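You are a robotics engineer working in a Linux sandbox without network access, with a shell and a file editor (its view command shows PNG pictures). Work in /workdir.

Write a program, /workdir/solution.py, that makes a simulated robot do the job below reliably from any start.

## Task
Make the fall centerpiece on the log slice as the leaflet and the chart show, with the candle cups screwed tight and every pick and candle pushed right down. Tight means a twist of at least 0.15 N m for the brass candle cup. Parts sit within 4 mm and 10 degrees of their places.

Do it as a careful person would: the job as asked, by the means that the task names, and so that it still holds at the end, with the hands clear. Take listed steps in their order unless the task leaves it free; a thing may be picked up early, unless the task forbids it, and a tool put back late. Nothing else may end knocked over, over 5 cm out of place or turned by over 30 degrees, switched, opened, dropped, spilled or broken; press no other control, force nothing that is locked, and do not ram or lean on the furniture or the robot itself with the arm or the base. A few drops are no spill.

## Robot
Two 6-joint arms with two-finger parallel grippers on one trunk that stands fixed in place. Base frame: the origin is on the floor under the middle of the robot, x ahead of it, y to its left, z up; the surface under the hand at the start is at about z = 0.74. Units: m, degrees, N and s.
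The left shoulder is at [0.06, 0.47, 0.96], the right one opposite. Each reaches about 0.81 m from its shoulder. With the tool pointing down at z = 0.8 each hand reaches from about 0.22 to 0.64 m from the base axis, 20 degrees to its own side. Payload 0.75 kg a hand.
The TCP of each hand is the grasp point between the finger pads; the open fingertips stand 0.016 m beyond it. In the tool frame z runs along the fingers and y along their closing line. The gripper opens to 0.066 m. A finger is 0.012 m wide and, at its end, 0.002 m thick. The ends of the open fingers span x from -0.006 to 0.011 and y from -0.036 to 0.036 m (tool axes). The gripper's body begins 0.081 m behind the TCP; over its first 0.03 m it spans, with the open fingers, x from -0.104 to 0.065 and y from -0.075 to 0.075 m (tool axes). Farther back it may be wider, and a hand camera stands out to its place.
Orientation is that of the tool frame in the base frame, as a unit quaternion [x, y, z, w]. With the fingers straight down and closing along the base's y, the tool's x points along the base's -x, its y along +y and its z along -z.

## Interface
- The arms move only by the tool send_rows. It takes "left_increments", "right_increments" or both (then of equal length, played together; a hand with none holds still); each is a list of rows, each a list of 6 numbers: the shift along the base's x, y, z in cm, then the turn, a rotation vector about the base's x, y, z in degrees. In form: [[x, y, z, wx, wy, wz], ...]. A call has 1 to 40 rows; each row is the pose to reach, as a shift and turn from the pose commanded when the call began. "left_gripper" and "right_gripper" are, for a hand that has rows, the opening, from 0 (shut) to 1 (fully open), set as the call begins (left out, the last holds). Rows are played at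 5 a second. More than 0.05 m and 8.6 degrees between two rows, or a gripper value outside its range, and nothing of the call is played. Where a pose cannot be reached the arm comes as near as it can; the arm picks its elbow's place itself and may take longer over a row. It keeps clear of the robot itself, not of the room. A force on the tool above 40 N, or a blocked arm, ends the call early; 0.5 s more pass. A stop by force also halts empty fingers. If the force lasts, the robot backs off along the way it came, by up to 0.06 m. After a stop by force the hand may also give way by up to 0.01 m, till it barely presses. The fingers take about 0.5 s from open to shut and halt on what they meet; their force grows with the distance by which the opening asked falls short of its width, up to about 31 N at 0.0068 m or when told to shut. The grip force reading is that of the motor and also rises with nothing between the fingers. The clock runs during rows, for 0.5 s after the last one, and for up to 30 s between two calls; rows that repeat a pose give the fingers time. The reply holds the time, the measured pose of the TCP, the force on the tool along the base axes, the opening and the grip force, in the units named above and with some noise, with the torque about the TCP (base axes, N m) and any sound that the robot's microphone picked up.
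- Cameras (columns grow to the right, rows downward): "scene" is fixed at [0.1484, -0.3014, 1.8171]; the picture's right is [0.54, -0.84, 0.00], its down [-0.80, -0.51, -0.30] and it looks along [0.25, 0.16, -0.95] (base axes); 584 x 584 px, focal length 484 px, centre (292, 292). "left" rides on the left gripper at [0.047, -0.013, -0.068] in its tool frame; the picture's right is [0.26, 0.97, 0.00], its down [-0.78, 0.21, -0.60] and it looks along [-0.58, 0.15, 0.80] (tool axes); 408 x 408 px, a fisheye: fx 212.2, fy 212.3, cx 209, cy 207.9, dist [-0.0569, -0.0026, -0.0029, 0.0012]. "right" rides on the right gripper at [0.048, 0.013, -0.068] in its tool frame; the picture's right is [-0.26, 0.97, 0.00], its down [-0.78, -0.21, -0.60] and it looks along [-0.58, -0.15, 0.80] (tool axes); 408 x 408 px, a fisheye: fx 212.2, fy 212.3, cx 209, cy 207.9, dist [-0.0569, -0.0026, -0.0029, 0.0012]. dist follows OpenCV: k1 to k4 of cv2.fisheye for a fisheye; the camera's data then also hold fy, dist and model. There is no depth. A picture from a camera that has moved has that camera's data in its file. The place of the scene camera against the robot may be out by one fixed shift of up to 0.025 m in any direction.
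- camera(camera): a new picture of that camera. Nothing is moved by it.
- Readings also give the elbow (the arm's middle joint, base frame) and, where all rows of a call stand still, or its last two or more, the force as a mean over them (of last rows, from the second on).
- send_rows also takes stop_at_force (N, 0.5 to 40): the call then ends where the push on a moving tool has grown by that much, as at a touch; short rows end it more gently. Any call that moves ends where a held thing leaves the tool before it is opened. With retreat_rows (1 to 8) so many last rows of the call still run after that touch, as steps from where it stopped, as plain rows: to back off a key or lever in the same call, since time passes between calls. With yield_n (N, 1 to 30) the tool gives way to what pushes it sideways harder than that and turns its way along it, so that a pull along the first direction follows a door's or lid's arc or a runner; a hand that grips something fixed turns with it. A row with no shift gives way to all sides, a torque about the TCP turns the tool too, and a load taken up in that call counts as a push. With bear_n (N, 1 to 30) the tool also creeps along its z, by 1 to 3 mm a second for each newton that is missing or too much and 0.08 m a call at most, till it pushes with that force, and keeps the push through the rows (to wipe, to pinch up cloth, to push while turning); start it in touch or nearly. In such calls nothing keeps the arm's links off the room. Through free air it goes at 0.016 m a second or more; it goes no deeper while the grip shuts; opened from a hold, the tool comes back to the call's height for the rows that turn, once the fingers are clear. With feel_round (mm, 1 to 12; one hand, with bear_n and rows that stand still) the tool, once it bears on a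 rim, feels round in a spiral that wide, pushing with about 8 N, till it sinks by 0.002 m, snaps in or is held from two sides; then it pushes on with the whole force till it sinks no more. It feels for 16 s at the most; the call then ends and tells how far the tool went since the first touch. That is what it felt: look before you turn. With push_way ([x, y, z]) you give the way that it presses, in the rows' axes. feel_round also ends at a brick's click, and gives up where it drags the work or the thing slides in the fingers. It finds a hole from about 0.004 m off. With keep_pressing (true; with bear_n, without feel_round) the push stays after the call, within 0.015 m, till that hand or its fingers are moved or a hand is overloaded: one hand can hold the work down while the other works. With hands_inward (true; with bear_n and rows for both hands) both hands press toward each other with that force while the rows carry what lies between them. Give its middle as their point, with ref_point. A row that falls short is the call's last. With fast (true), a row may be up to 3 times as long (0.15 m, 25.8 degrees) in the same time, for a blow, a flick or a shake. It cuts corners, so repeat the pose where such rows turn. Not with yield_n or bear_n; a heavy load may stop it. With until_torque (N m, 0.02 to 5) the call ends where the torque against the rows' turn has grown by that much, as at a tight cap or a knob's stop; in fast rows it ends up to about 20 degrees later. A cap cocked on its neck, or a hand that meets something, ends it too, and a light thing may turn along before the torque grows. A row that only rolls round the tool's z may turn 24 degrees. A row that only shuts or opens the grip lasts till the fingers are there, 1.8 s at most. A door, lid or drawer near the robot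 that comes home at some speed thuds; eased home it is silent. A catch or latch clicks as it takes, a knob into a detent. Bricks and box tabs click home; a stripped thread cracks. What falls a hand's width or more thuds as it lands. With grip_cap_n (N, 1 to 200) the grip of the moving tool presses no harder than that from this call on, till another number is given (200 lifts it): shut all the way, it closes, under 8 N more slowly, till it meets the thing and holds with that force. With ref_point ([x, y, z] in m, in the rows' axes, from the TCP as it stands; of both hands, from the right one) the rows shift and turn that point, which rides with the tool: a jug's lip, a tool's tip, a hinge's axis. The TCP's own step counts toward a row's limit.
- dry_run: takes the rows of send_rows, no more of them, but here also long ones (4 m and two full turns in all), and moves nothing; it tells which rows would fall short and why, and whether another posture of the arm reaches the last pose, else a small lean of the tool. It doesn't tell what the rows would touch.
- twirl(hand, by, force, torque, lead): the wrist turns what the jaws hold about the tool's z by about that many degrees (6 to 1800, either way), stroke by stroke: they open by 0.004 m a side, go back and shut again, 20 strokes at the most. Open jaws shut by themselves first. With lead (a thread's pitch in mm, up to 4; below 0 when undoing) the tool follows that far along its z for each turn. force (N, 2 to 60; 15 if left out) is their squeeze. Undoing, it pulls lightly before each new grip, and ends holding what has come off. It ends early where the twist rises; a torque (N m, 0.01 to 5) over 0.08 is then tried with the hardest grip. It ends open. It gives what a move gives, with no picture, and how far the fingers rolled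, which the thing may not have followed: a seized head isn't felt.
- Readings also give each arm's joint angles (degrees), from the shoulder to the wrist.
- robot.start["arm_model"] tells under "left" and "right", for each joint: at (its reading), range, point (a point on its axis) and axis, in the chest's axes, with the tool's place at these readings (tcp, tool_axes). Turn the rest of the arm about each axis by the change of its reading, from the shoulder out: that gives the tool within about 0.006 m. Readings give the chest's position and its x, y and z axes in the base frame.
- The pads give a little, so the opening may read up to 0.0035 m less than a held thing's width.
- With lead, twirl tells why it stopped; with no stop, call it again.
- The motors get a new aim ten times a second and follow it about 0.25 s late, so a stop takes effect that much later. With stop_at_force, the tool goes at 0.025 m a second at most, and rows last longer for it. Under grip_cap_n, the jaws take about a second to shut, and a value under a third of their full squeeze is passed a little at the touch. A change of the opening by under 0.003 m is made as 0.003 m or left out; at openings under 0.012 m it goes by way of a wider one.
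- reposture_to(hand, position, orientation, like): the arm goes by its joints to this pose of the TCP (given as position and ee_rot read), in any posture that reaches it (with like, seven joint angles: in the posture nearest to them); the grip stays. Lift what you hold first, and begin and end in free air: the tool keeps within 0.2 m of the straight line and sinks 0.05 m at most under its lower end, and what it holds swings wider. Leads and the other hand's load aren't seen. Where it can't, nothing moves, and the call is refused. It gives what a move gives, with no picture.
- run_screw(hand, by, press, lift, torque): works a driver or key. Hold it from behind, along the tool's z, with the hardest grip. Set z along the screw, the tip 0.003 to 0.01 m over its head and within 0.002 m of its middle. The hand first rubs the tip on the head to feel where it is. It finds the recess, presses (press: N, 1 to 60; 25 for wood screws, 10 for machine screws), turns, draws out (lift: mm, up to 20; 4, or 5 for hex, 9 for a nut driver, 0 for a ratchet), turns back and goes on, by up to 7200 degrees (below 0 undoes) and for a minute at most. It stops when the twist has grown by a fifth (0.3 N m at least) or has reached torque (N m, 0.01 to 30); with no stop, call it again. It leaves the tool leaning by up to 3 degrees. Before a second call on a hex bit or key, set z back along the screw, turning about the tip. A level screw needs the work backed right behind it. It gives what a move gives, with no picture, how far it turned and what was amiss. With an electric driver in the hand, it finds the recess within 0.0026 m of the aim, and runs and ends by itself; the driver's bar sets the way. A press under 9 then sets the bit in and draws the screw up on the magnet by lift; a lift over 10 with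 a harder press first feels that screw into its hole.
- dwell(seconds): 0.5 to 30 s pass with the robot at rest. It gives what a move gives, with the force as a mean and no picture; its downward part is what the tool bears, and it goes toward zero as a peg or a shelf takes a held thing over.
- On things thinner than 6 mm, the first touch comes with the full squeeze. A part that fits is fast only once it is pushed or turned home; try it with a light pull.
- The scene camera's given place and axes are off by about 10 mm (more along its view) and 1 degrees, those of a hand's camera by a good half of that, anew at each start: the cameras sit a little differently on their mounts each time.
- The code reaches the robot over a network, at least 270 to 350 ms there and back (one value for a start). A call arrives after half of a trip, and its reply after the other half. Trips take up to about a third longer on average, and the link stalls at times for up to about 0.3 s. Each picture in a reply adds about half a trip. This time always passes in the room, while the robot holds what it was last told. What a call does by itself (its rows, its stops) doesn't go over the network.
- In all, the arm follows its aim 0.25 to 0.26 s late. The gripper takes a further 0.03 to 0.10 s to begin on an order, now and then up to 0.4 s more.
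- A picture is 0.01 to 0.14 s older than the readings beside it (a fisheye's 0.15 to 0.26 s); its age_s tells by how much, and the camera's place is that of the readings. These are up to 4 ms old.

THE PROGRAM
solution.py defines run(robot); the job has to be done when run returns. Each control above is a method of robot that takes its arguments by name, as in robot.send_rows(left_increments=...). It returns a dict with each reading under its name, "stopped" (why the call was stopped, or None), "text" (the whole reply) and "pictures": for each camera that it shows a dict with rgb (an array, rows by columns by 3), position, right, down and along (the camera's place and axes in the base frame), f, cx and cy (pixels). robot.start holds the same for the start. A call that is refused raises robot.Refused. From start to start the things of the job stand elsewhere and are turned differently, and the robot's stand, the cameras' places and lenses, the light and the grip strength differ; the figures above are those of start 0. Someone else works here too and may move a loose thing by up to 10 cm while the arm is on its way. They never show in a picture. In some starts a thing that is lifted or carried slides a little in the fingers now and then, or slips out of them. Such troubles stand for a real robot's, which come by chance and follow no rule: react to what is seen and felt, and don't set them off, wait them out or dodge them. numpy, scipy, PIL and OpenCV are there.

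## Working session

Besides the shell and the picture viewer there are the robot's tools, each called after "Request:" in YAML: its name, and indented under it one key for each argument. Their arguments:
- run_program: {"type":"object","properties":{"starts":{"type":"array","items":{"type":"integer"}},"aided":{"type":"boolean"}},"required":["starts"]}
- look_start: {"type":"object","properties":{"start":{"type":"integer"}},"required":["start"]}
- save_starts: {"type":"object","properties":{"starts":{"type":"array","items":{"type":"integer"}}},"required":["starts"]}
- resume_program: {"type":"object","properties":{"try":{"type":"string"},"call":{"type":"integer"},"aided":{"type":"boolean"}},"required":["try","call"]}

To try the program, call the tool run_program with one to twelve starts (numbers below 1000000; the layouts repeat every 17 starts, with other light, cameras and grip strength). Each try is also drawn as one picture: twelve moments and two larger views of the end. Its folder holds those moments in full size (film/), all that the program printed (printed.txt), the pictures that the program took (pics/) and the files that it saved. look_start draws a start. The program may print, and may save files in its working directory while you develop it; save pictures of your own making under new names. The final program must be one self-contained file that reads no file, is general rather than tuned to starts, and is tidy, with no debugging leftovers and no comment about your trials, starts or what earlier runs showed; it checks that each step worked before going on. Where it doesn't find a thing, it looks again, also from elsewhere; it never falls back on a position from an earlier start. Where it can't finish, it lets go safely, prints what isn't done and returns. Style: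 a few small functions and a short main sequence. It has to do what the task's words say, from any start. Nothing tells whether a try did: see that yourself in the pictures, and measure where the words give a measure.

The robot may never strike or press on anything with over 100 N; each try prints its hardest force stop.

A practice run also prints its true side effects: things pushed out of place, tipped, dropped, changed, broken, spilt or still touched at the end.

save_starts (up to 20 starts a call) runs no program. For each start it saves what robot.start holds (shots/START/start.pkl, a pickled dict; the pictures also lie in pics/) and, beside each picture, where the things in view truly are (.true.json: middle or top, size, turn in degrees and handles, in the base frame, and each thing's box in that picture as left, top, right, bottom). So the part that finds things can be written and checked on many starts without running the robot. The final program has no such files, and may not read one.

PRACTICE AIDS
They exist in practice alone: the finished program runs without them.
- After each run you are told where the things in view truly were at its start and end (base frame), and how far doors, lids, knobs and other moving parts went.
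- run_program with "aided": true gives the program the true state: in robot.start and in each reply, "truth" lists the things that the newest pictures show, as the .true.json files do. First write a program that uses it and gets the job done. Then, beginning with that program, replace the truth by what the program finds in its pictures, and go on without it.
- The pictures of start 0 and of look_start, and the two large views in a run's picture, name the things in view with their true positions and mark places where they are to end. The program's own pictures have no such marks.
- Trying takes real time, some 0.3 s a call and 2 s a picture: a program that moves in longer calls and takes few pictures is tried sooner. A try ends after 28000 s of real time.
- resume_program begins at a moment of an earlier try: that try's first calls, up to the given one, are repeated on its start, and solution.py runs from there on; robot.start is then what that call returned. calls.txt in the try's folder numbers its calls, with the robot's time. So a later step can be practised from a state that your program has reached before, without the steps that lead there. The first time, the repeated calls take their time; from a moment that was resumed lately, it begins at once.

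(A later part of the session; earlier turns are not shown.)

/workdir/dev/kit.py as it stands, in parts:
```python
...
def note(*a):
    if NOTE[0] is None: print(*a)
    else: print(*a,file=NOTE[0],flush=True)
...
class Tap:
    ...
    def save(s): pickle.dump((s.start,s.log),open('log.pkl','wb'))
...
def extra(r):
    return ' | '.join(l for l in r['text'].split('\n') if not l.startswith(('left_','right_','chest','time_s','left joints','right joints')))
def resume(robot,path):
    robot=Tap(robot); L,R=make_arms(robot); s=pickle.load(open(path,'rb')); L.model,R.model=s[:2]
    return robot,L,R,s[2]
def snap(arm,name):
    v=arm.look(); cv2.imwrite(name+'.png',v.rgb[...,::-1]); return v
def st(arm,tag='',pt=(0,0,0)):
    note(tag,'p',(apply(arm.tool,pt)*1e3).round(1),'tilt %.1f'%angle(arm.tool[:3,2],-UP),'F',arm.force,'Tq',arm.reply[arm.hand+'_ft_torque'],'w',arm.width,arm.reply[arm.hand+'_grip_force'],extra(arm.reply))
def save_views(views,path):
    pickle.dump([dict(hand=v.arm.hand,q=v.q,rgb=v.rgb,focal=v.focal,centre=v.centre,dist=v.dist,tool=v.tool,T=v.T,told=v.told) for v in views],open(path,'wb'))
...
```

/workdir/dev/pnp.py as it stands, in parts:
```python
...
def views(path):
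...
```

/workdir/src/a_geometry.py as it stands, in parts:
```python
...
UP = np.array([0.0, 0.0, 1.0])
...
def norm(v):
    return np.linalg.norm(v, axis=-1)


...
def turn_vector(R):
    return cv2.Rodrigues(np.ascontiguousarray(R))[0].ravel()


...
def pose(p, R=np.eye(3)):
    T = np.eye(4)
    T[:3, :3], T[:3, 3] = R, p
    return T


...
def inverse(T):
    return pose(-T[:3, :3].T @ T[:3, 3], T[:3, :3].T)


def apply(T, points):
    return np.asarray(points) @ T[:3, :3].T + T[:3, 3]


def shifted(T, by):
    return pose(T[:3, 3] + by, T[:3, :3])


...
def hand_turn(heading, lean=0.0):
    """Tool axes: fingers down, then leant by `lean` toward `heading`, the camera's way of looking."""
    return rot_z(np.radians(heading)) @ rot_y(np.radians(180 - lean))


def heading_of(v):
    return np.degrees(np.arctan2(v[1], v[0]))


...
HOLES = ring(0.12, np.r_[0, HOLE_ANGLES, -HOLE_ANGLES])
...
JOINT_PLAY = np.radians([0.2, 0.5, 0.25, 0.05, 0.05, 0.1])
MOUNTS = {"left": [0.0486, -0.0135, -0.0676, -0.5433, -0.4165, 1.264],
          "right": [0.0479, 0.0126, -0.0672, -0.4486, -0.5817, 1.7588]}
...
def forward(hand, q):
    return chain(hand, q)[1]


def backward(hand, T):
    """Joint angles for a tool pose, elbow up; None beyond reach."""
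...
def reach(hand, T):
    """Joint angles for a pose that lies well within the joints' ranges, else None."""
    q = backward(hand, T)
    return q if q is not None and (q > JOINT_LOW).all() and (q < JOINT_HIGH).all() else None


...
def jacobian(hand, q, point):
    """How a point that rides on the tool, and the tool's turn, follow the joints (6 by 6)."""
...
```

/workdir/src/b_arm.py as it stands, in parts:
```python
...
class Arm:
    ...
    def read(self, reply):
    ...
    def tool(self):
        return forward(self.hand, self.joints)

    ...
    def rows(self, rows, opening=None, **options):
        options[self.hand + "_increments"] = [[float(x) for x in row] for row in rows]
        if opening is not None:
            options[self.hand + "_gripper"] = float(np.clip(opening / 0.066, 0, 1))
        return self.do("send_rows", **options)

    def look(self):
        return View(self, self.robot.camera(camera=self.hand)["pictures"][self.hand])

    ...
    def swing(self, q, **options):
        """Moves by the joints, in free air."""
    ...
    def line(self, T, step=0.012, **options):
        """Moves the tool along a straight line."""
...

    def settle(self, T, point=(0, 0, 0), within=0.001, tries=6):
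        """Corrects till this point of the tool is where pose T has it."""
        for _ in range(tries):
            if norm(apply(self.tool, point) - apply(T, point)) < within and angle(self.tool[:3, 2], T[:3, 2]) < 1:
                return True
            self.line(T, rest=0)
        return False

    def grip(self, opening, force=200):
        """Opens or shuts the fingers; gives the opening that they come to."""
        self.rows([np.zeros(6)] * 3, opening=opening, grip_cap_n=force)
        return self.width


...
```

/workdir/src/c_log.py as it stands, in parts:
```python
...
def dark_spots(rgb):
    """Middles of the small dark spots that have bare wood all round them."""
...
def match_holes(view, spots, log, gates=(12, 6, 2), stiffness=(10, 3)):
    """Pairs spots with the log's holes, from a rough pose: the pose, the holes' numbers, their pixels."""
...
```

View /tmp/m.png

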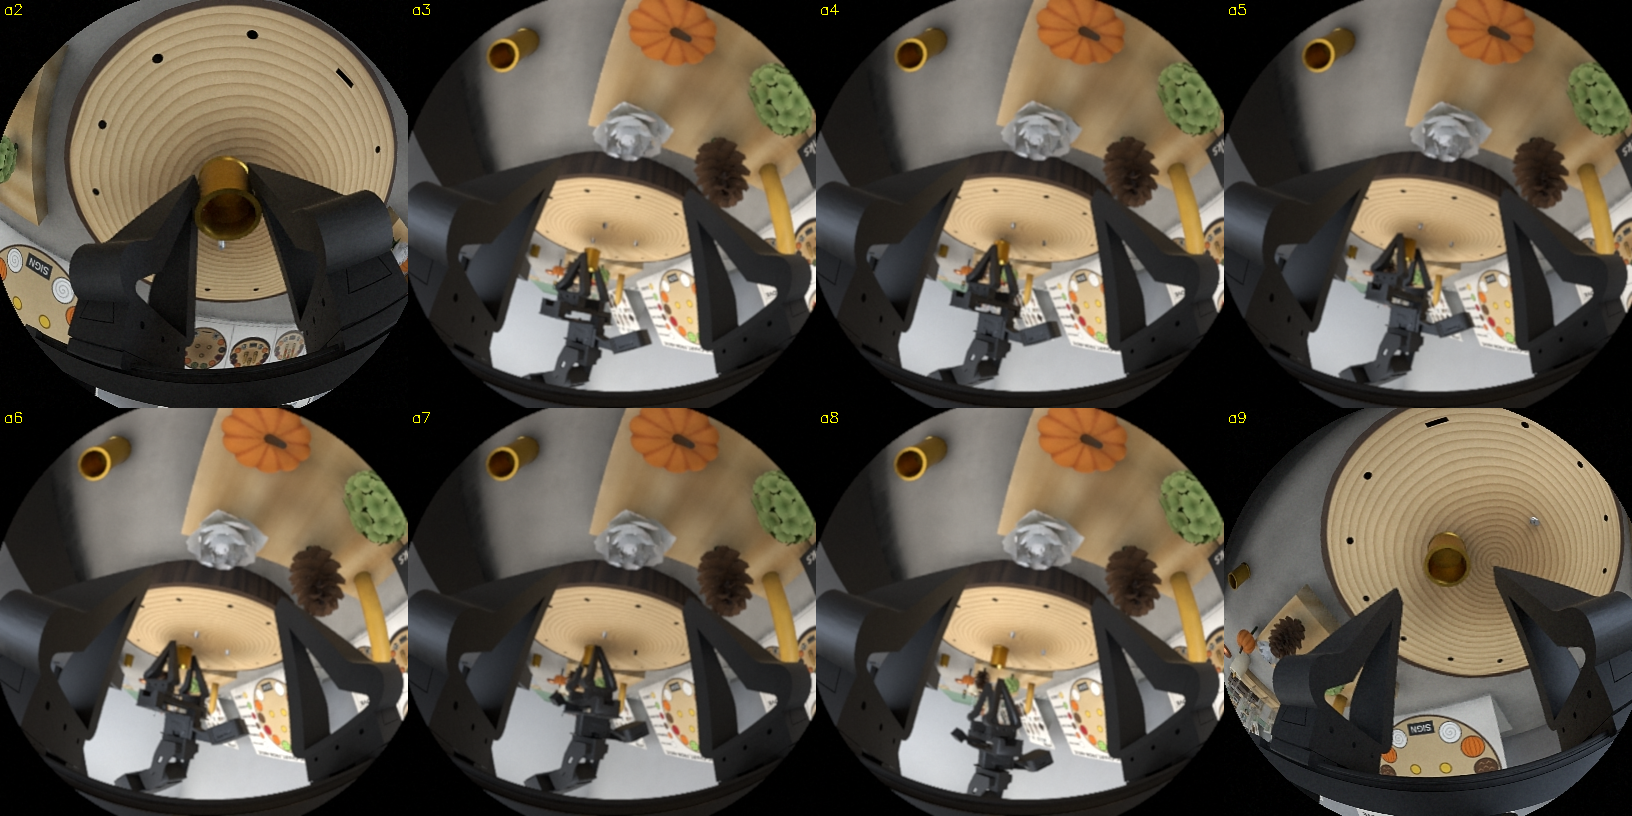

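```bash
cd /workdir; cat > solution.py <<'E'
import sys; sys.path.insert(0,'/workdir/dev')
from kit import *
def run(robot):
    robot,L,R,log=resume(robot,'/workdir/runs/006_start0/state.pkl'); out=[]
    try:
        T=pose([0.36,-0.17,0.85],hand_turn(40)); R.swing(reach('right',T)); R.do('dwell',seconds=30); R.do('dwell',seconds=30)
        cmd=R.tool.copy(); c=np.zeros(3)
        def go(d,n=3):
            nonlocal c
            c=c+d; r=R.rows([np.r_[np.array(d)/10,0,0,0]]*n); out.append((r['time_s'],c.copy(),R.q.copy(),np.r_[R.force,r['right_ft_torque']],R.tool))
        for i in range(6): go([0,0,0])
        for i in range(14): go([0,0,-0.5])
        for i in range(14): go([0,0,0.5])
        for i in range(10): go([0.5,0,0])
        for i in range(10): go([-0.5,0,0])
        for i in range(4): go([0,0,0])
        for i in range(4): go([0,0,-10],5); go([0,0,10],5)
        for i in range(4): go([10,0,0],5); go([-10,0,0],5)
        pickle.dump(out,open('out.pkl','wb'))
        for t,c,q,F,Tt in out:
            qc=backward('right',shifted(cmd,c/1e3))-backward('right',cmd)
            note('%.1f'%t,c,((Tt[:3,3]-cmd[:3,3])*1e3-c).round(1),np.degrees(q-out[0][2]-qc).round(2),(jacobian('right',q,Tt[:3,3]).T@F).round(2))
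    finally: robot.save()
E
```

```text
(no output)
```

Request:
resume_program:
  try: "006_start0"
  call: 74
  aided: true

```text
start 0: the program ran to its end; ended at 349 s after 77 calls; force stops 0; side effects: none; picture: runs/015_start0/film.png
truly, at the start (base frame, m): drilled log slice middle [0.369, -0.123, 0.76], turned -94.0 degrees; green hydrangea pick middle [0.4, -0.348, 0.783], turned -90.0 degrees; orange pumpkin pick middle [0.4, -0.42, 0.782], turned -43.0 degrees; red rose pick middle [0.398, -0.492, 0.777], turned 4.0 degrees; pine cone pick middle [0.327, -0.347, 0.787], turned 51.0 degrees; orange pumpkin pick middle [0.287, -0.5, 0.774], turned 1.0 degrees; white rose pick middle [0.329, -0.421, 0.777], turned 145.0 degrees; white rose pick middle [0.33, 0.098, 0.777], turned -168.0 degrees; orange pumpkin pick middle [0.508, 0.307, 0.774], turned 43.0 degrees; pine cone pick middle [0.4, 0.097, 0.787], turned -74.0 degrees; red rose pick middle [0.241, 0.294, 0.753], turned 104.0 degrees; orange pumpkin pick middle [0.328, 0.17, 0.782], turned 20.0 degrees; green hydrangea pick middle [0.4, 0.17, 0.783], turned 67.0 degrees; little chalk sign middle [0.471, 0.17, 0.782], turned -90.0 degrees; yellow taper candle middle [0.472, -0.42, 0.807], turned -90.0 degrees; yellow taper candle middle [0.472, 0.098, 0.807], turned -90.0 degrees
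truly, at the end (base frame, m): drilled log slice middle [0.369, -0.123, 0.76], turned -94.0 degrees; green hydrangea pick middle [0.4, -0.348, 0.783], turned -90.0 degrees; orange pumpkin pick middle [0.4, -0.42, 0.782], turned -43.0 degrees; red rose pick middle [0.398, -0.492, 0.777], turned 4.0 degrees; pine cone pick middle [0.327, -0.347, 0.787], turned 51.0 degrees; orange pumpkin pick middle [0.287, -0.5, 0.774], turned 1.0 degrees; white rose pick middle [0.329, -0.421, 0.777], turned 145.0 degrees; white rose pick middle [0.33, 0.098, 0.777], turned -168.0 degrees; orange pumpkin pick middle [0.508, 0.307, 0.774], turned 43.0 degrees; pine cone pick middle [0.4, 0.097, 0.787], turned -74.0 degrees; red rose pick middle [0.241, 0.294, 0.753], turned 104.0 degrees; orange pumpkin pick middle [0.328, 0.17, 0.782], turned 20.0 degrees; green hydrangea pick middle [0.4, 0.17, 0.783], turned 67.0 degrees; little chalk sign middle [0.471, 0.17, 0.782], turned -90.0 degrees; yellow taper candle middle [0.472, -0.42, 0.807], turned -90.0 degrees; yellow taper candle middle [0.472, 0.098, 0.807], turned -90.0 degrees
```

```bash
cd /workdir; cat runs/015_start0/notes.txt | tr -s ' '
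```

```text
235.5 [0. 0. 0.] [-0. 0.1 0. ] [0. 0. 0. 0. 0. 0.] [ 0.02 -0.07 -0.12 0.01 -0.05 -0.02]
237.1 [0. 0. 0.] [-0.1 0.1 -0.1] [ 0.01 -0. 0.02 0. -0.02 0.01] [ 0.04 -0.13 -0.22 0. -0.09 -0.01]
238.5 [0. 0. 0.] [-0.1 0.1 -0.1] [ 0.01 -0. 0.02 0. -0.02 0.01] [ 0.33 0.04 0.05 0.08 0. -0.03]
239.9 [0. 0. 0.] [-0.1 0.1 -0.1] [ 0.01 -0. 0.02 0. -0.02 0.01] [ 0.4 0.13 0.18 0.15 0.07 -0.01]
241.5 [0. 0. 0.] [-0.1 0.1 -0.1] [ 0.01 -0. 0.02 0. -0.02 0.01] [ 0.41 0.31 0.5 0.11 0.23 -0.02]
243.0 [0. 0. 0.] [-0.1 0.1 -0.1] [ 0.01 -0. 0.02 0. -0.02 0.01] [-0.46 -0.05 0.01 -0.2 0.01 -0.02]
244.6 [ 0. 0. -0.5] [-0.1 0.1 0.4] [ 0.01 -0.05 -0. 0. 0.06 0.01] [-0.12 0.06 0.25 -0.02 0.16 -0. ]
246.0 [ 0. 0. -1.] [0. 0.1 0.8] [ 0. -0.08 -0.04 -0. 0.13 0. ] [-0.31 0.06 0.09 -0.12 0.03 -0.02]
247.5 [ 0. 0. -1.5] [0.4 0.7 1.2] [ 0.01 -0.16 -0.02 0.01 -0.08 0.01] [-0.02 -0.32 -0.19 0.02 0.02 0.05]
249.1 [ 0. 0. -2.] [0.4 0.6 1.5] [ 0. -0.2 -0.01 0.01 -0.04 0. ] [-0.04 -0.19 -0.14 -0.04 0.01 -0.02]
250.5 [ 0. 0. -2.5] [0.4 0.6 2. ] [-0.02 -0.19 -0.14 0.07 0.18 -0.05] [-0.04 0.08 0.31 0.02 0.15 0.01]
251.9 [ 0. 0. -3.] [0.7 1. 2.3] [-0.01 -0.29 -0.05 0.08 -0.07 -0.16] [-0.43 -0.14 0.12 -0.14 0.13 0.01]
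253.4 [ 0. 0. -3.5] [0.7 0.9 2.7] [ 0.03 -0.32 -0.09 -0.05 0.05 -0.05] [ 0.11 -0.64 -0.13 0.05 0.18 -0.02]
254.8 [ 0. 0. -4.] [0.9 1.1 3.1] [-0.05 -0.42 -0.01 0.15 -0.13 -0.23] [ 0.26 -0.2 -0.09 0.13 0.02 0.01]
256.3 [ 0. 0. -4.5] [1.2 1.4 3.4] [-0.05 -0.39 -0.14 0.15 -0.04 -0.23] [ 0.03 -0.8 -0.5 0. 0.03 -0. ]
257.8 [ 0. 0. -5.] [1.1 1.3 3.7] [-0.05 -0.44 -0.11 0.15 -0.01 -0.23] [ 0.09 -0.04 -0.23 -0.04 -0.1 -0.06]
259.2 [ 0. 0. -5.5] [1.4 1.3 3. ] [-0.07 -0.35 -0.12 0.15 -0.1 -0.25] [-0.07 -0.46 -0.32 0. 0.02 0.01]
260.7 [ 0. 0. -6.] [1.3 1.2 3.3] [-0.07 -0.4 -0.09 0.14 -0.07 -0.25] [-0.2 -0.21 0.34 -0.07 0.33 -0.01]
262.1 [ 0. 0. -6.5] [1.2 1.2 3.6] [-0.06 -0.44 -0.09 0.14 -0.03 -0.24] [-0.1 -0.31 -0.13 -0.05 0.04 -0.02]
263.7 [ 0. 0. -7.] [1.5 1.8 3.5] [-0.03 -0.32 -0.25 0.14 0.01 -0.21] [-0.15 -0.36 -0.39 -0.08 -0.11 0. ]
265.1 [ 0. 0. -6.5] [1.4 1.7 2.8] [-0.03 -0.27 -0.18 0.14 -0.11 -0.21] [-0.25 -0.17 -0.06 -0.11 0.05 -0.02]
266.5 [ 0. 0. -6.] [1.2 1.5 2. ] [-0.05 -0.18 -0.16 0.2 -0.11 -0.16] [ 0.21 -0.3 -0.27 0.08 -0.03 0. ]
268.0 [ 0. 0. -5.5] [0.8 1. 1.5] [-0.01 -0.2 -0.01 0.08 -0.19 -0.05] [ 0.21 -0.22 -0.24 0.08 -0.08 0. ]
269.5 [ 0. 0. -5.] [0.5 0.8 0.9] [ 0.02 -0.11 -0.03 0.01 -0.12 0.03] [ 0.18 0.1 0.1 0.07 0.03 -0. ]
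271.0 [ 0. 0. -4.5] [0.4 0.7 0.3] [ 0.02 -0.07 0.04 0.01 -0.23 0.03] [-0.12 -0.18 -0.07 -0.1 0. -0.06]
272.4 [ 0. 0. -4.] [-0. 0.1 -0.3] [-0.02 -0.06 0.16 0.06 -0.26 -0.04] [ 0.07 0.13 0.11 0.03 0.01 -0.01]
273.9 [ 0. 0. -3.5] [-0. 0.1 -0.8] [-0.02 -0. 0.19 0.06 -0.33 -0.04] [ 0. 0.21 0.17 0.02 0.05 -0. ]
275.4 [ 0. 0. -3.] [-0.4 -0.1 -1.3] [ 0.02 0.08 0.17 -0.01 -0.25 -0.07] [ 0.03 -0.33 -0.29 -0.05 -0.1 -0.03]
276.9 [ 0. 0. -2.5] [-0.4 -0.1 -1.8] [ 0.02 0.13 0.2 -0.01 -0.32 -0.07] [-0.05 -0.24 -0.44 0.01 -0.23 0.02]
278.3 [ 0. 0. -2.] [-0.4 -0.1 -2.3] [ 0.02 0.18 0.22 -0.01 -0.4 -0.07] [ 0.32 0.14 0.09 0.13 -0.02 0.01]
279.7 [ 0. 0. -1.5] [-1. -0.5 -2.8] [ 0.04 0.26 0.2 -0.02 -0.21 0.06] [ 0.32 0.49 0.31 0.14 -0.05 0.01]
281.2 [ 0. 0. -1.] [-0.9 -0.5 -3.2] [ 0.03 0.32 0.2 -0.02 -0.26 0.05] [-0.24 0.24 -0.1 -0.06 -0.16 0.03]
282.7 [ 0. 0. -0.5] [-1.3 -0.8 -3.6] [ 0.02 0.34 0.26 0.04 -0.24 0.01] [ 0.01 0.34 -0.12 -0. -0.25 -0.01]
284.1 [0. 0. 0.] [-1.2 -0.8 -3.9] [ 0.01 0.38 0.26 0.04 -0.28 -0. ] [ 0.1 0.21 -0.21 0.03 -0.22 0.02]
285.6 [0.5 0. 0. ] [-1.9 -1. -3.8] [ 0.04 0.33 0.32 0.09 -0.19 -0.01] [ 0.13 0.37 0.38 0.06 0.11 -0.01]
287.0 [1. 0. 0.] [-2.1 -0.9 -3.5] [ 0.09 0.23 0.42 0.04 -0.29 0.07] [-0.02 0.44 0.47 -0.02 0.12 -0.01]
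288.5 [1.5 0. 0. ] [-2.8 -1.1 -3.3] [ 0.12 0.16 0.49 0.09 -0.19 0.07] [0.36 0.43 0.52 0.18 0.16 0.03]
290.0 [2. 0. 0.] [-3.2 -0.9 -3. ] [ 0.17 0.11 0.51 0.1 -0.15 0.12] [0.17 0.21 0.54 0.06 0.28 0.01]
291.5 [2.5 0. 0. ] [-3.5 -0.8 -2.8] [ 0.21 0.07 0.54 0.1 -0.14 0.16] [0.08 0.39 0.52 0.07 0.18 0.04]
293.0 [3. 0. 0.] [-3.7 -0.7 -2.6] [ 0.24 0.03 0.55 0.1 -0.12 0.19] [ 0.31 0.16 0.34 0.12 0.14 -0.01]
294.4 [3.5 0. 0. ] [-3.8 -0.4 -2.1] [ 0.3 -0.06 0.58 0.04 -0.16 0.28] [0.17 0.72 1.06 0.11 0.39 0.03]
295.9 [4. 0. 0.] [-3.6 -0.5 -1.6] [ 0.24 -0.18 0.68 0.11 -0.29 0.08] [-0.46 0.61 1.13 -0.2 0.49 0.01]
297.3 [4.5 0. 0. ] [-3.8 -0.4 -1.5] [ 0.27 -0.21 0.69 0.11 -0.28 0.11] [0.01 0.51 0.72 0.06 0.29 0.05]
298.8 [5. 0. 0.] [-3.4 0. -0.7] [ 0.29 -0.26 0.6 0.05 -0.23 0.26] [0.4 0.32 0.64 0.17 0.28 0.01]
300.2 [4.5 0. 0. ] [-2.7 0.1 -0.6] [ 0.24 -0.18 0.44 0.05 -0.16 0.21] [-0.27 0.01 0.75 -0.09 0.47 0.02]
301.7 [4. 0. 0.] [-2. 0.2 -0.5] [ 0.18 -0.1 0.28 0.05 -0.08 0.15] [ 0.33 0.15 0.54 0.12 0.31 -0.01]
303.2 [3.5 0. 0. ] [-1.4 0.2 -0.5] [ 0.12 -0.04 0.17 0.05 -0.03 0.09] [0.07 0.23 0.37 0.05 0.17 0.02]
304.6 [3. 0. 0.] [-0.7 0. -0.7] [ 0.04 0.04 0.09 0.05 -0.03 0.01] [-0.59 -0.07 -0.04 -0.19 0.02 0.05]
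306.1 [2.5 0. 0. ] [-0.2 0. -0.7] [-0.01 0.1 -0.01 0.05 0.01 -0.04] [ 0.14 -0.22 -0.34 0.06 -0.12 0.01]
307.6 [2. 0. 0.] [ 0.5 0.2 -0.8] [-0.04 0.15 -0.07 -0. -0.08 -0.04] [-0.25 -0.25 -0.62 -0.09 -0.26 0.01]
309.1 [1.5 0. 0. ] [ 0.9 0.1 -0.8] [-0.08 0.18 -0.13 -0. -0.05 -0.08] [ 0.6 -0.31 -0.58 0.28 -0.26 0.03]
310.5 [1. 0. 0.] [ 1.3 0. -1.1] [-0.13 0.25 -0.17 -0.01 -0.08 -0.13] [-0.34 -0.25 -0.89 -0.19 -0.5 -0.03]
312.0 [0.5 0. 0. ] [ 1.6 -0.1 -1.2] [-0.17 0.28 -0.2 -0.01 -0.08 -0.17] [ 0.1 0.26 -0.19 0.04 -0.22 -0.01]
313.4 [0. 0. 0.] [ 1.8 -0.3 -1.1] [-0.21 0.27 -0.21 -0.01 -0.06 -0.21] [ 0.2 -0.73 -1.08 0.05 -0.4 -0.01]
314.9 [0. 0. 0.] [ 1.6 -0.4 -1.2] [-0.2 0.25 -0.15 -0.01 -0.1 -0.2 ] [-0.17 0.05 -0.17 -0.06 -0.1 -0.01]
316.4 [0. 0. 0.] [ 1.5 -0.4 -1.2] [-0.19 0.24 -0.13 -0.01 -0.11 -0.19] [ 0.25 -0.03 -0.24 0.08 -0.13 -0.04]
317.9 [0. 0. 0.] [ 1.4 -0.5 -1.3] [-0.19 0.22 -0.08 -0.01 -0.14 -0.19] [-0.12 -0.06 -0.26 -0.05 -0.12 -0.03]
319.4 [0. 0. 0.] [ 1.3 -0.5 -1.3] [-0.2 0.27 -0.16 0.05 -0.01 -0.23] [-0.08 0.01 -0.34 -0.03 -0.21 -0.01]
321.2 [ 0. 0. -10.] [2.3 1. 4.5] [-0.16 -0.49 -0.2 0.08 0.02 -0.2 ] [-0.28 -0.84 -0.74 -0.1 -0.14 0.01]
323.1 [0. 0. 0.] [-1.5 -2.9 -5.6] [-0.2 0.56 0.36 0.12 -0.1 -0.37] [ 0.04 0.39 -0.02 -0.01 -0.18 -0.01]
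324.9 [ 0. 0. -10.] [2.2 0.8 4.4] [-0.17 -0.51 -0.14 0.08 -0.02 -0.31] [-0.04 -0.07 -0.12 -0.03 -0.05 -0.02]
326.8 [0. 0. 0.] [-1.2 -2.4 -5.5] [-0.13 0.52 0.4 0.02 -0.3 -0.24] [-0.11 0.62 0.19 -0.03 -0.1 -0.01]
328.6 [ 0. 0. -10.] [2.1 0.9 4.6] [-0.15 -0.53 -0.15 0.08 0.02 -0.29] [-0.1 -0.27 -0.11 -0.06 0.04 -0.02]
330.5 [0. 0. 0.] [-1.2 -2.4 -5.7] [-0.13 0.54 0.41 0.02 -0.33 -0.14] [-0.08 0.03 -0.33 -0.05 -0.27 -0.01]
332.3 [ 0. 0. -10.] [1.7 0.8 4. ] [-0.13 -0.52 -0.03 0.08 -0.12 -0.26] [-0.41 -0.34 -0.07 -0.19 0.11 -0.04]
334.2 [0. 0. 0.] [-1.8 -2.6 -5.8] [-0.14 0.58 0.37 0.12 -0.12 -0.35] [-0.22 0.19 0.15 -0.06 -0. 0.01]
336.1 [10. 0. 0.] [-2.3 0.3 0.9] [ 0.21 -0.41 0.49 0.06 -0.25 0.17] [ 0.3 -0.07 0.74 0.09 0.5 -0.02]
338.0 [0. 0. 0.] [ 1.6 -1.5 -4.3] [-0.34 0.71 -0.21 0.08 -0.04 -0.49] [-0.38 0.07 -0.6 -0.19 -0.4 -0.05]
339.9 [10. 0. 0.] [-3.9 0.3 0. ] [ 0.34 -0.45 0.74 0.12 -0.35 0.16] [-0.19 0.24 0.94 -0.06 0.51 0.02]
341.7 [0. 0. 0.] [ 1. -1.3 -4.3] [-0.27 0.67 -0.14 0.08 -0.07 -0.41] [-0.22 0.35 -0.37 -0.07 -0.36 -0.02]
343.6 [10. 0. 0.] [-3.4 0.7 0.9] [ 0.35 -0.49 0.63 0.06 -0.3 0.31] [ 0.19 0.2 1.14 0.09 0.66 -0. ]
345.4 [0. 0. 0.] [ 1. -0.9 -4. ] [-0.23 0.68 -0.23 0.09 0.01 -0.38] [ 0.13 -0.39 -1.46 0.02 -0.8 -0.03]
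347.3 [10. 0. 0.] [-3.1 0.4 0.8] [ 0.32 -0.4 0.49 -0.01 -0.09 0.32] [0.13 0.4 1.05 0.1 0.51 0.03]
349.1 [0. 0. 0.] [ 1.4 -1.1 -4. ] [-0.28 0.7 -0.27 0.08 0.03 -0.33] [ 0.27 0.05 -0.75 0.05 -0.5 -0.05]
```

```bash
cd /workdir; cat >> dev/kit.py <<'E'
KK=np.array([73,285,244,40,70,8.])
def cmdq(arm,q,n=3,**o):
    A,B=forward(arm.hand,arm.aim),forward(arm.hand,q); row=np.r_[100*(B[:3,3]-A[:3,3]),np.degrees(turn_vector(B[:3,:3]@A[:3,:3].T))]
    r=arm.rows([row/2]+[row]*n,**o); arm.aim=q; return r
E
cat > solution.py <<'E'
import sys; sys.path.insert(0,'/workdir/dev')
from kit import *
def run(robot):
    robot,L,R,log=resume(robot,'/workdir/runs/006_start0/state.pkl'); out=[]; views=[]
    try:
        R.grip(0); tip=np.array([0,0,0.014])
        for p,hd,ln in (([0.33,-0.10],40,0),([0.42,-0.05],50,15),([0.44,-0.04],50,40)):
            Rm=hand_turn(hd,ln); T=pose(np.r_[p,0.786]-Rm@tip,Rm); q=reach('right',T)
            if q is None: q=backward('right',T); note('limit',np.degrees(q))
            R.swing(backward('right',shifted(T,UP*0.1))); R.line(T,rest=3)
            def rec(f):
                v=R.look(); views.append(v); lg,h,px=match_holes(v,dark_spots(v.rgb),log,stiffness=(1,0.3))
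                true=log@inverse(lg)@v.tool; d=apply(true,tip)-apply(v.tool,tip)
                F=np.r_[R.force,R.reply['right_ft_torque']]
                out.append((ln,f,R.q.copy(),R.aim.copy(),F,v.tool,true))
                note(ln,f,len(h),'read',(apply(v.tool,tip)*1e3).round(1),'true-read',(d*1e3).round(1),np.degrees(turn_vector(true[:3,:3]@v.tool[:3,:3].T)).round(2),'F',R.force)
            rec(0)
            for i in range(8):
                cmdq(R,backward('right',shifted(forward('right',R.aim),-UP*0.0015))); rec(0)
                if R.force[2]>3: break
            q0=R.aim.copy(); J=jacobian('right',R.joints,apply(R.tool,tip))
            for f in (4,8,12,18,24,30,36,18,0):
                cmdq(R,q0+J[2]*-f/KK); rec(f)
            R.line(shifted(T,UP*0.1))
        pickle.dump(out,open('out.pkl','wb')); save_views(views,'views.pkl')
    finally: robot.save()
E
```

```text
(no output)
```

Request:
resume_program:
  try: "006_start0"
  call: 74
  aided: true

```text
start 0: the program ran to its end; ended at 295 s after 99 calls; force stops 0; side effects: none; picture: runs/016_start0/film.png
truly, at the start (base frame, m): drilled log slice middle [0.369, -0.123, 0.76], turned -94.0 degrees; green hydrangea pick middle [0.4, -0.348, 0.783], turned -90.0 degrees; orange pumpkin pick middle [0.4, -0.42, 0.782], turned -43.0 degrees; red rose pick middle [0.398, -0.492, 0.777], turned 4.0 degrees; pine cone pick middle [0.327, -0.347, 0.787], turned 51.0 degrees; orange pumpkin pick middle [0.287, -0.5, 0.774], turned 1.0 degrees; white rose pick middle [0.329, -0.421, 0.777], turned 145.0 degrees; white rose pick middle [0.33, 0.098, 0.777], turned -168.0 degrees; orange pumpkin pick middle [0.508, 0.307, 0.774], turned 43.0 degrees; pine cone pick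 middle [0.4, 0.097, 0.787], turned -74.0 degrees; red rose pick middle [0.241, 0.294, 0.753], turned 104.0 degrees; orange pumpkin pick middle [0.328, 0.17, 0.782], turned 20.0 degrees; green hydrangea pick middle [0.4, 0.17, 0.783], turned 67.0 degrees; little chalk sign middle [0.471, 0.17, 0.782], turned -90.0 degrees; yellow taper candle middle [0.472, -0.42, 0.807], turned -90.0 degrees; yellow taper candle middle [0.472, 0.098, 0.807], turned -90.0 degrees
truly, at the end (base frame, m): drilled log slice middle [0.369, -0.123, 0.76], turned -94.0 degrees; green hydrangea pick middle [0.4, -0.348, 0.783], turned -90.0 degrees; orange pumpkin pick middle [0.4, -0.42, 0.782], turned -43.0 degrees; red rose pick middle [0.398, -0.492, 0.777], turned 4.0 degrees; pine cone pick middle [0.327, -0.347, 0.787], turned 51.0 degrees; orange pumpkin pick middle [0.287, -0.5, 0.774], turned 1.0 degrees; white rose pick middle [0.329, -0.421, 0.777], turned 145.0 degrees; white rose pick middle [0.33, 0.098, 0.777], turned -168.0 degrees; orange pumpkin pick middle [0.508, 0.307, 0.774], turned 43.0 degrees; pine cone pick middle [0.4, 0.097, 0.787], turned -74.0 degrees; red rose pick middle [0.241, 0.294, 0.753], turned 104.0 degrees; orange pumpkin pick middle [0.328, 0.17, 0.782], turned 20.0 degrees; green hydrangea pick middle [0.4, 0.17, 0.783], turned 67.0 degrees; little chalk sign middle [0.471, 0.17, 0.782], turned -90.0 degrees; yellow taper candle middle [0.472, -0.42, 0.807], turned -90.0 degrees; yellow taper candle middle [0.472, 0.098, 0.807], turned -90.0 degrees
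```

```bash
cd /workdir; cat runs/016_start0/notes.txt | tr -s ' '
```

```text
0 0 7 read [ 328.8 -103. 785.2] true-read [-0.6 -0.5 0.2] [-0.34 0.32 -0.03] F [-0.2 -0.9 1.2]
0 0 7 read [ 328.7 -103. 783.5] true-read [-0.7 -0.7 0.6] [-0.28 0.32 -0.04] F [-0.3 -0.6 0.6]
0 0 7 read [ 328.7 -103.1 782.1] true-read [-0.9 -0.5 0.5] [-0.3 0.33 -0.02] F [ 0.5 -0.6 0.6]
0 0 7 read [ 328.1 -103.2 780.5] true-read [-0.6 -0.5 0.4] [-0.34 0.32 -0.02] F [ 0. -0.1 1. ]
0 0 8 read [ 327.8 -103.4 778.4] true-read [-0.6 -0.5 0.4] [-0.3 0.32 -0.06] F [ 0. -0.1 -0.1]
0 0 8 read [ 328.3 -102.4 777.4] true-read [-0.8 -0.8 0.6] [-0.28 0.33 -0.05] F [-0.3 -0.4 0.7]
0 0 8 read [ 328.4 -102.4 777.4] true-read [-0.8 -0.8 0.6] [-0.29 0.32 -0.05] F [-0.7 -2.1 5.4]
0 4 8 read [ 328.4 -102.4 777.4] true-read [-0.9 -0.8 0.6] [-0.29 0.33 -0.05] F [-0.6 -1.5 10.1]
0 8 8 read [ 328.5 -102.4 777.4] true-read [-0.9 -0.8 0.6] [-0.29 0.34 -0.05] F [-0.5 -1.6 13.5]
0 12 8 read [ 328.5 -102.5 777.4] true-read [-0.9 -0.7 0.6] [-0.31 0.32 -0.03] F [ 1. -1.1 17.8]
0 18 8 read [ 328.5 -102.6 777.4] true-read [-1. -0.6 0.6] [-0.31 0.33 -0.03] F [ 1.1 -0.4 21.1]
0 24 8 read [ 328.5 -102.7 777.6] true-read [-1. -0.5 0.4] [-0.3 0.33 -0.02] F [ 0.4 0.6 24.2]
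0 30 8 read [ 328.6 -102.7 777.6] true-read [-1.1 -0.4 0.4] [-0.3 0.3 -0.01] F [-0.4 0.6 30.9]
0 36 8 read [ 328.7 -102.7 777.5] true-read [-1.1 -0.4 0.5] [-0.3 0.31 -0.01] F [ 1.1 1. 37.8]
0 18 7 read [ 328.6 -102.7 777.6] true-read [-1.1 -0.5 0.4] [-0.31 0.33 -0.02] F [-0.2 -1.2 23. ]
0 0 8 read [ 328.3 -102.5 777.6] true-read [-0.8 -0.7 0.4] [-0.3 0.33 -0.04] F [-1.7 -3.5 6.7]
15 0 4 read [419.4 -50.2 788.8] true-read [-0.5 -0. -0.1] [-0.21 0.13 -0.14] F [-0.1 -0.1 1. ]
15 0 4 read [419.6 -50.4 786.7] true-read [-0.7 -0.1 -0.4] [-0.23 0.21 -0.09] F [0. 0.7 0.9]
15 0 4 read [419.3 -50.5 784.7] true-read [-0.6 -0.2 0. ] [-0.24 0.24 -0.08] F [ 0.5 -0.3 0.7]
15 0 4 read [419.7 -51.3 782.3] true-read [-0.6 -0.1 -0.3] [-0.27 0.21 -0.13] F [-0.1 -0.5 0.7]
15 0 4 read [419.5 -51.6 781. ] true-read [-0.6 0. -0.3] [-0.27 0.22 -0.11] F [-0.5 -0.9 1.9]
15 0 4 read [419.6 -51.4 780.6] true-read [-0.7 0. -0.2] [-0.25 0.12 -0.14] F [-1.4 -1.8 4.7]
15 4 4 read [419.8 -51.3 780.6] true-read [-0.7 0. -0.2] [-0.26 0.2 -0.09] F [0. 0. 8.3]
15 8 4 read [419.8 -51.4 780.4] true-read [-0.7 0. 0. ] [-0.25 0.31 -0.02] F [-0.7 -0.4 9.7]
15 12 4 read [419.8 -51.4 780.4] true-read [-0.7 0.1 0. ] [-0.27 0.25 -0.05] F [-0.2 -0.8 17. ]
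15 18 4 read [419.8 -51.5 780.4] true-read [-0.7 0.1 -0. ] [-0.27 0.27 -0.05] F [ 3. 3.2 19.2]
15 24 4 read [419.9 -51.4 780.4] true-read [-0.8 0.1 -0.1] [-0.3 0.26 -0.06] F [ 2.8 3.2 24.2]
15 30 4 read [420. -51.5 780.5] true-read [-1. 0.3 -0.1] [-0.3 0.13 -0.11] F [ 3.2 3.9 28.5]
15 36 4 read [420.1 -51.5 780.5] true-read [-1. 0.2 -0.1] [-0.29 0.15 -0.09] F [ 6. 6.2 34. ]
15 18 4 read [419.9 -51.3 780.6] true-read [-0.8 0. -0.2] [-0.29 0.25 -0.08] F [ 1.3 1.9 17.1]
15 0 4 read [419.7 -51.3 780.6] true-read [-0.6 0. -0.2] [-0.29 0.18 -0.14] F [-0.5 -1.5 2.8]
limit [ 48.0702 36.7508 99.019 16.2991 4.4234 -17.7316]
40 0 5 read [439.1 -42.2 793.1] true-read [-0.3 0.8 -0.5] [-0.44 0.46 -0.19] F [-1. 0.4 1.3]
40 0 5 read [438.7 -42.8 789.9] true-read [ 0. 0.9 -0.3] [-0.4 0.47 -0.11] F [-0.7 -0.7 1. ]
40 0 5 read [439. -42.9 788.5] true-read [-0.3 0.9 -0.5] [-0.44 0.42 -0.31] F [-0.2 0.2 0.3]
40 0 5 read [439. -43.1 786.7] true-read [-0.2 0.9 -0. ] [-0.41 0.48 -0.17] F [-0.5 -0.1 1.4]
40 0 5 read [439. -43.3 785.7] true-read [-0.2 0.9 -0.4] [-0.44 0.48 -0.2 ] F [-0.6 -0.6 0. ]
40 0 4 read [439.6 -43.3 784.8] true-read [-0.5 0.8 -0.4] [-0.43 0.44 -0.21] F [-1.3 -0.8 3.2]
40 4 4 read [439.9 -43.4 784.7] true-read [-0.4 1.1 -0.3] [-0.38 0.43 -0.18] F [-1.6 -1. 7.9]
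40 8 4 read [439.9 -43.3 784.8] true-read [-0.4 1. -0.4] [-0.44 0.39 -0.14] F [ 0.1 0.2 10.3]
40 12 4 read [439.7 -43.3 784.7] true-read [-0.2 1. -0.3] [-0.41 0.41 -0.2 ] F [ 1.4 2. 11.7]
40 18 4 read [439.4 -43.5 784.6] true-read [-0.2 1. -0.3] [-0.43 0.37 -0.3 ] F [ 3.5 3.9 15.6]
40 24 4 read [439.5 -43.6 784.6] true-read [-0.3 0.9 -0.3] [-0.42 0.39 -0.22] F [ 4.7 3.6 20.2]
40 30 4 read [439.6 -43.7 784.7] true-read [-0.4 1. -0.4] [-0.46 0.47 -0.2 ] F [ 7.8 6.8 24.6]
40 36 4 read [439.5 -43.9 784.6] true-read [-0.3 1.2 -0.3] [-0.48 0.35 -0.27] F [ 8.4 6.4 28.8]
40 18 4 read [439.4 -43.9 784.6] true-read [-0.3 1. -0.2] [-0.38 0.39 -0.21] F [ 3.4 2.8 16.8]
40 0 4 read [440.1 -43.4 784.9] true-read [-0.3 1.2 -0.5] [-0.44 0.41 -0.33] F [-2.4 -1.3 3.7]
```

```bash
cd /workdir; cat > /tmp/g.py <<'E'
import sys; sys.path.insert(0,'/workdir/dev')
from kit import *
out=pickle.load(open('runs/016_start0/out.pkl','rb'))
for ln in (0,15,40):
    o=[x for x in out if x[0]==ln]; o=o[-10:]
    tau=np.array([jacobian('right',x[2],forward('right',x[2])[:3,3]).T@x[4] for x in o]); d=np.array([x[2]-x[3] for x in o])
    print(ln,np.degrees(o[0][2]))
    for j in range(6):
        k=np.polyfit(d[:-2,j],tau[:-2,j],1); print('  ',j,k.round(1),np.degrees(d[:,j]).round(2),tau[:,j].round(1))
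E
python3 /tmp/g.py | tr -s ' '
```

```text
0 [54.0009 34.9802 93.0782 -1.2554 53.1402 12.311 ]
 0 [-91.7 -0.6] [-0.24 -0.28 -0.3 -0.27 -0.28 -0.29 -0.27 -0.28 -0.25 -0.19] [-0.3 -0.2 -0.2 -0.6 -0.4 0.1 0.4 -0.1 -0.4 -0.3]
 1 [240.2 3.7] [-1.46 -1.86 -2.22 -2.64 -3.2 -3.74 -4.35 -4.89 -3.25 -1.57] [ -2. -4.3 -5.8 -7.9 -9.7 -11.2 -14.1 -17.4 -10.2 -2.4]
 2 [274.9 -3.6] [ 0.58 0.42 0.18 0.06 -0.25 -0.61 -0.82 -1.17 -0.16 0.78] [-0.4 -1.8 -2.5 -4. -5.1 -6. -7.4 -9.4 -4.9 -0.1]
 3 [-11.9 -0.3] [-0.65 -0.54 -0.55 -0.63 -0.64 -0.65 -0.74 -0.74 -0.72 -0.81] [-0.2 -0.1 -0.2 -0.4 -0.3 -0.1 0. -0.2 -0.1 -0.2]
 4 [100.6 0.7] [-0.14 -0.23 -0.22 -0.36 -0.37 -0.36 -0.51 -0.5 -0.51 -0.42] [ 0.5 0.3 0.4 0.2 -0. -0.1 -0. -0.2 0.3 0.8]
 5 [-14.1 0.1] [0.57 0.46 0.45 0.53 0.52 0.51 0.58 0.57 0.6 0.73] [-0. 0. -0. -0. -0.1 -0. -0.1 -0. 0.1 -0.1]
15 [49.0928 41.8156 80.8185 0.0198 43.4097 -3.6886]
 0 [-75. -0.5] [-0.41 -0.39 -0.35 -0.34 -0.35 -0.3 -0.35 -0.28 -0.31 -0.34] [-0.1 0. 0.2 -0.2 -0.1 -0. 0.1 -0.3 0.1 -0.3]
 1 [241.7 2.5] [-1.12 -1.59 -2.02 -2.5 -3.18 -3.86 -4.56 -5.32 -3.16 -1.14] [ -2.1 -4.4 -5.1 -9. -11.1 -13.9 -16.5 -19.9 -9.8 -1.3]
 2 [318.1 -3.3] [ 0.5 0.28 -0.06 -0.26 -0.67 -1.06 -1.42 -1.64 -0.72 0.51] [ -0.5 -2.4 -2.6 -4.8 -7.2 -8.8 -10.4 -13.2 -6. -0.4]
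 3 [ 6.9 -0.1] [0.98 0.92 0.76 0.71 0.73 0.51 0.69 0.4 0.56 0.71] [-0. -0.1 0. -0. 0. -0. 0. -0.1 0. -0.1]
 4 [87.3 0.5] [-0.16 -0.49 -0.6 -0.95 -1.24 -1.6 -1.96 -2.52 -1.16 -0.21] [ 0.3 -0.3 -0.3 -0.6 -1.7 -2. -2.4 -3.2 -1.3 0.1]
 5 [2.3 0. ] [-1.21 -1.15 -1. -0.95 -0.96 -0.75 -0.91 -0.64 -0.81 -0.82] [-0. -0. -0. 0. 0. 0. 0. -0. 0. -0.]
40 [ 47.9412 37.2815 99.6705 17.0755 4.4541 -21.1038]
 0 [464.7 -1.2] [0.17 0.17 0.17 0.12 0.12 0.07 0.03 0.09 0.07 0.12] [ 0.3 0.3 0. 0.2 -0. -0.7 -0.7 -1.2 -0.4 0.5]
 1 [225.8 5. ] [-1.79 -2.19 -2.64 -3.11 -3.85 -4.54 -5.21 -5.94 -3.89 -1.75] [ -1.5 -4. -5.9 -7.1 -9.9 -12.6 -15.8 -18.4 -10.3 -1.5]
 2 [270.3 -3.8] [ 0.64 0.47 0.02 -0.27 -0.69 -1.21 -1.65 -2.23 -0.81 0.76] [ -0.5 -1.8 -3.6 -4.9 -7.4 -9.2 -12.2 -13.9 -7.3 -0.2]
 3 [1.1 0.1] [-2.03 -0.01 -1.18 1.6 0.9 2.33 2.01 -0.2 -0.25 1.86] [0. 0. 0. 0. 0.1 0.1 0.1 0.1 0. 0. ]
 4 [86.5 0.2] [ 0.16 -0.85 -0.99 -1.43 -2.02 -2.55 -3.1 -3.66 -1.58 -0.26] [-0.1 -0.5 -1.3 -1.9 -2.9 -3.6 -4.7 -5.5 -2.8 0.1]
 5 [-0.1 -0. ] [ 2.47 0.52 1.48 -1.43 -0.93 -2.22 -1.72 0.49 0.47 -1.36] [-0. 0. -0. -0. -0. 0. -0. -0. -0. 0.]
```

```bash
cd /workdir; python3 - <<'E'
s=open('src/a_geometry.py').read()
s=s.replace('MOUNTS = {','STIFFNESS = np.array([73, 235, 280, 40, 87, 8.0])\nMOUNTS = {')
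open('src/a_geometry.py','w').write(s)
s=open('src/b_arm.py').read()
a=s.index('    def settle('); b=s.index('    def grip(')
s=s[:a]+'''    def nudge(self, change, rest=1, **options):
        """Changes the joints' aims by a little."""
        a, b = forward(self.hand, self.aim), forward(self.hand, self.aim + change)
        row = np.r_[100 * (b[:3, 3] - a[:3, 3]), np.degrees(turn_vector(b[:3, :3] @ a[:3, :3].T))]
        self.aim = self.aim + change
        return self.rows([row / 2] + [row] * rest, **options)

    def steer(self, point, goal, down=0.0, push=0.0):
        """Joint change that brings a point of the tool over the goal, chiefly by the wrist, which has little
        friction, takes it `down` by so much and adds so many newtons of push."""
        place = apply(self.tool, point)
        J = jacobian(self.hand, self.joints, place)
        freedom = np.array([0.15, 0.02, 0.02, 1, 1, 0.01])
        aside = freedom * np.linalg.solve(J[:2] * freedom @ J[:2].T, (goal - place)[:2]) @ J[:2].T.T if False else \\
            freedom * (J[:2].T @ np.linalg.solve(J[:2] * freedom @ J[:2].T, (goal - place)[:2]))
        sink = J.T @ np.linalg.solve(J @ J.T + np.diag([1e-6] * 3 + [1e-2] * 3), [0, 0, -down, 0, 0, 0])
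        return aside + sink - J[2] * push / STIFFNESS

    def lower(self, point, goal, force=5.0):
        """Lets a point of the tool straight down to the goal; stops where it meets something. Gives its height."""
        for _ in range(40):
            height = apply(self.tool, point)[2]
            off = norm((apply(self.tool, point) - goal)[:2])
            if self.force[2] > force or height < goal[2] + 0.0005:
                break
            self.nudge(self.steer(point, goal, min(height - goal[2] + 0.0005, 0.0005 if off > 0.001 else 0.0025)))
            note("   lower", ((apply(self.tool, point) - goal) * 1e3).round(1), self.force)
        return apply(self.tool, point)[2]

'''+s[b:]
s=s.replace('''freedom * np.linalg.solve(J[:2] * freedom @ J[:2].T, (goal - place)[:2]) @ J[:2].T.T if False else \\
            ''','')
open('src/b_arm.py','w').write(s)
E
cat >> dev/kit.py <<'E'
def tru(robot,name,near):
    c=[t for t in robot.truth if name in t['name']]
    if not c: return None
    t=min(c,key=lambda t:norm(np.array(t['centre'])-near))
    return t if norm(np.array(t['centre'])-near)<0.05 else None
def trus(robot,name,near):
    t=tru(robot,name,near); return None if t is None else (t['centre'],t['tilt'],t['foot_top_z'])
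E
cat > solution.py <<'E'
import sys; sys.path.insert(0,'/workdir/dev')
from kit import *
def run(robot):
    robot,L,R,log=resume(robot,'/workdir/runs/006_start0/state.pkl'); views=[]
    try:
        L.swing(reach('left',pose([0.33,0.09,0.87],hand_turn(-88,25))),rest=3)
        for name,p,h,hole in (('hydr',(0.4,-0.348),0.047,6),('cone',(0.327,-0.347),0.048,3),('pumpkin',(0.4,-0.42),0.043,2),('white',(0.329,-0.421),0.042,1),('red',(0.398,-0.492),0.042,4)):
            note('=====',name,robot.n)
            g=np.r_[p,0.748+h]; T=pose(g,hand_turn(45)); R.swing(reach('right',shifted(T,UP*0.1)),opening=0.064,rest=3); views.append(snap(R,name+'0'))
            R.line(shifted(T,UP*0.006)); R.lower(np.zeros(3),g); R.grip(0); st(R,'grip'); tip=apply(inverse(R.tool),np.r_[p,0.748])
            R.line(shifted(T,UP*0.12),rest=3); views.append(snap(R,name+'1')); note(trus(robot,name,R.tool[:3,3]),apply(R.tool,tip))
            H=apply(log,HOLES[hole]); Rm=hand_turn(heading_of(H-log[:3,3]))
            if reach('right',pose(H+UP*0.1,Rm)) is None: Rm=hand_turn(heading_of(H-log[:3,3])+180)
            T=pose(H-Rm@tip,Rm); R.swing(reach('right',shifted(T,UP*0.06))); R.line(shifted(T,UP*0.012)); R.lower(tip,H+UP*0.005); views.append(snap(L,name+'2'))
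            note(H,trus(robot,name,R.tool[:3,3]))
            R.lower(tip,H-UP*0.03); views.append(snap(L,name+'3')); note(trus(robot,name,R.tool[:3,3]))
            for i in range(14):
                z=apply(R.tool,tip)[2]; R.nudge(R.steer(tip,H,push=3.0),rest=2); note('   push',((apply(R.tool,tip)-H)*1e3).round(1),R.force,R.width,extra(R.reply))
                if R.force[2]>32 or R.tool[2,3]<0.795: break
            views.append(snap(L,name+'4')); note(trus(robot,name,R.tool[:3,3]))
            R.nudge(R.steer(tip,apply(R.tool,tip),push=-R.force[2])); R.grip(0.064); R.line(shifted(R.tool,UP*0.07),rest=3); views.append(snap(R,name+'5')); t=tru(robot,name,H); note('released',trus(robot,name,H+UP*0.02))
        save_views(views,'views.pkl')
    finally: robot.save()
E
```

```text
(no output)
```

Request:
resume_program:
  try: "006_start0"
  call: 74
  aided: true

```text
start 0: the program ran to its end; ended at 532 s after 230 calls; force stops 0; side effects: none; picture: runs/017_start0/film.png
truly, at the start (base frame, m): drilled log slice middle [0.369, -0.123, 0.76], turned -94.0 degrees; green hydrangea pick middle [0.4, -0.348, 0.783], turned -90.0 degrees; orange pumpkin pick middle [0.4, -0.42, 0.782], turned -43.0 degrees; red rose pick middle [0.398, -0.492, 0.777], turned 4.0 degrees; pine cone pick middle [0.327, -0.347, 0.787], turned 51.0 degrees; orange pumpkin pick middle [0.287, -0.5, 0.774], turned 1.0 degrees; white rose pick middle [0.329, -0.421, 0.777], turned 145.0 degrees; white rose pick middle [0.33, 0.098, 0.777], turned -168.0 degrees; orange pumpkin pick middle [0.508, 0.307, 0.774], turned 43.0 degrees; pine cone pick middle [0.4, 0.097, 0.787], turned -74.0 degrees; red rose pick middle [0.241, 0.294, 0.753], turned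 104.0 degrees; orange pumpkin pick middle [0.328, 0.17, 0.782], turned 20.0 degrees; green hydrangea pick middle [0.4, 0.17, 0.783], turned 67.0 degrees; little chalk sign middle [0.471, 0.17, 0.782], turned -90.0 degrees; yellow taper candle middle [0.472, -0.42, 0.807], turned -90.0 degrees; yellow taper candle middle [0.472, 0.098, 0.807], turned -90.0 degrees
truly, at the end (base frame, m): drilled log slice middle [0.372, -0.124, 0.76], turned -93.0 degrees; green hydrangea pick middle [0.488, -0.158, 0.787], turned -127.0 degrees; orange pumpkin pick middle [0.305, -0.226, 0.786], turned -25.0 degrees; red rose pick middle [0.425, -0.292, 0.772], turned 168.0 degrees; pine cone pick middle [0.442, -0.126, 0.792], turned -58.0 degrees; orange pumpkin pick middle [0.287, -0.5, 0.774], turned 1.0 degrees; white rose pick middle [0.264, -0.182, 0.781], turned -45.0 degrees; white rose pick middle [0.33, 0.098, 0.777], turned -168.0 degrees; orange pumpkin pick middle [0.508, 0.307, 0.774], turned 43.0 degrees; pine cone pick middle [0.4, 0.097, 0.787], turned -74.0 degrees; red rose pick middle [0.241, 0.294, 0.753], turned 104.0 degrees; orange pumpkin pick middle [0.328, 0.17, 0.782], turned 20.0 degrees; green hydrangea pick middle [0.4, 0.17, 0.783], turned 67.0 degrees; little chalk sign middle [0.471, 0.17, 0.782], turned -90.0 degrees; yellow taper candle middle [0.472, -0.42, 0.807], turned -90.0 degrees; yellow taper candle middle [0.472, 0.098, 0.807], turned -90.0 degrees
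```

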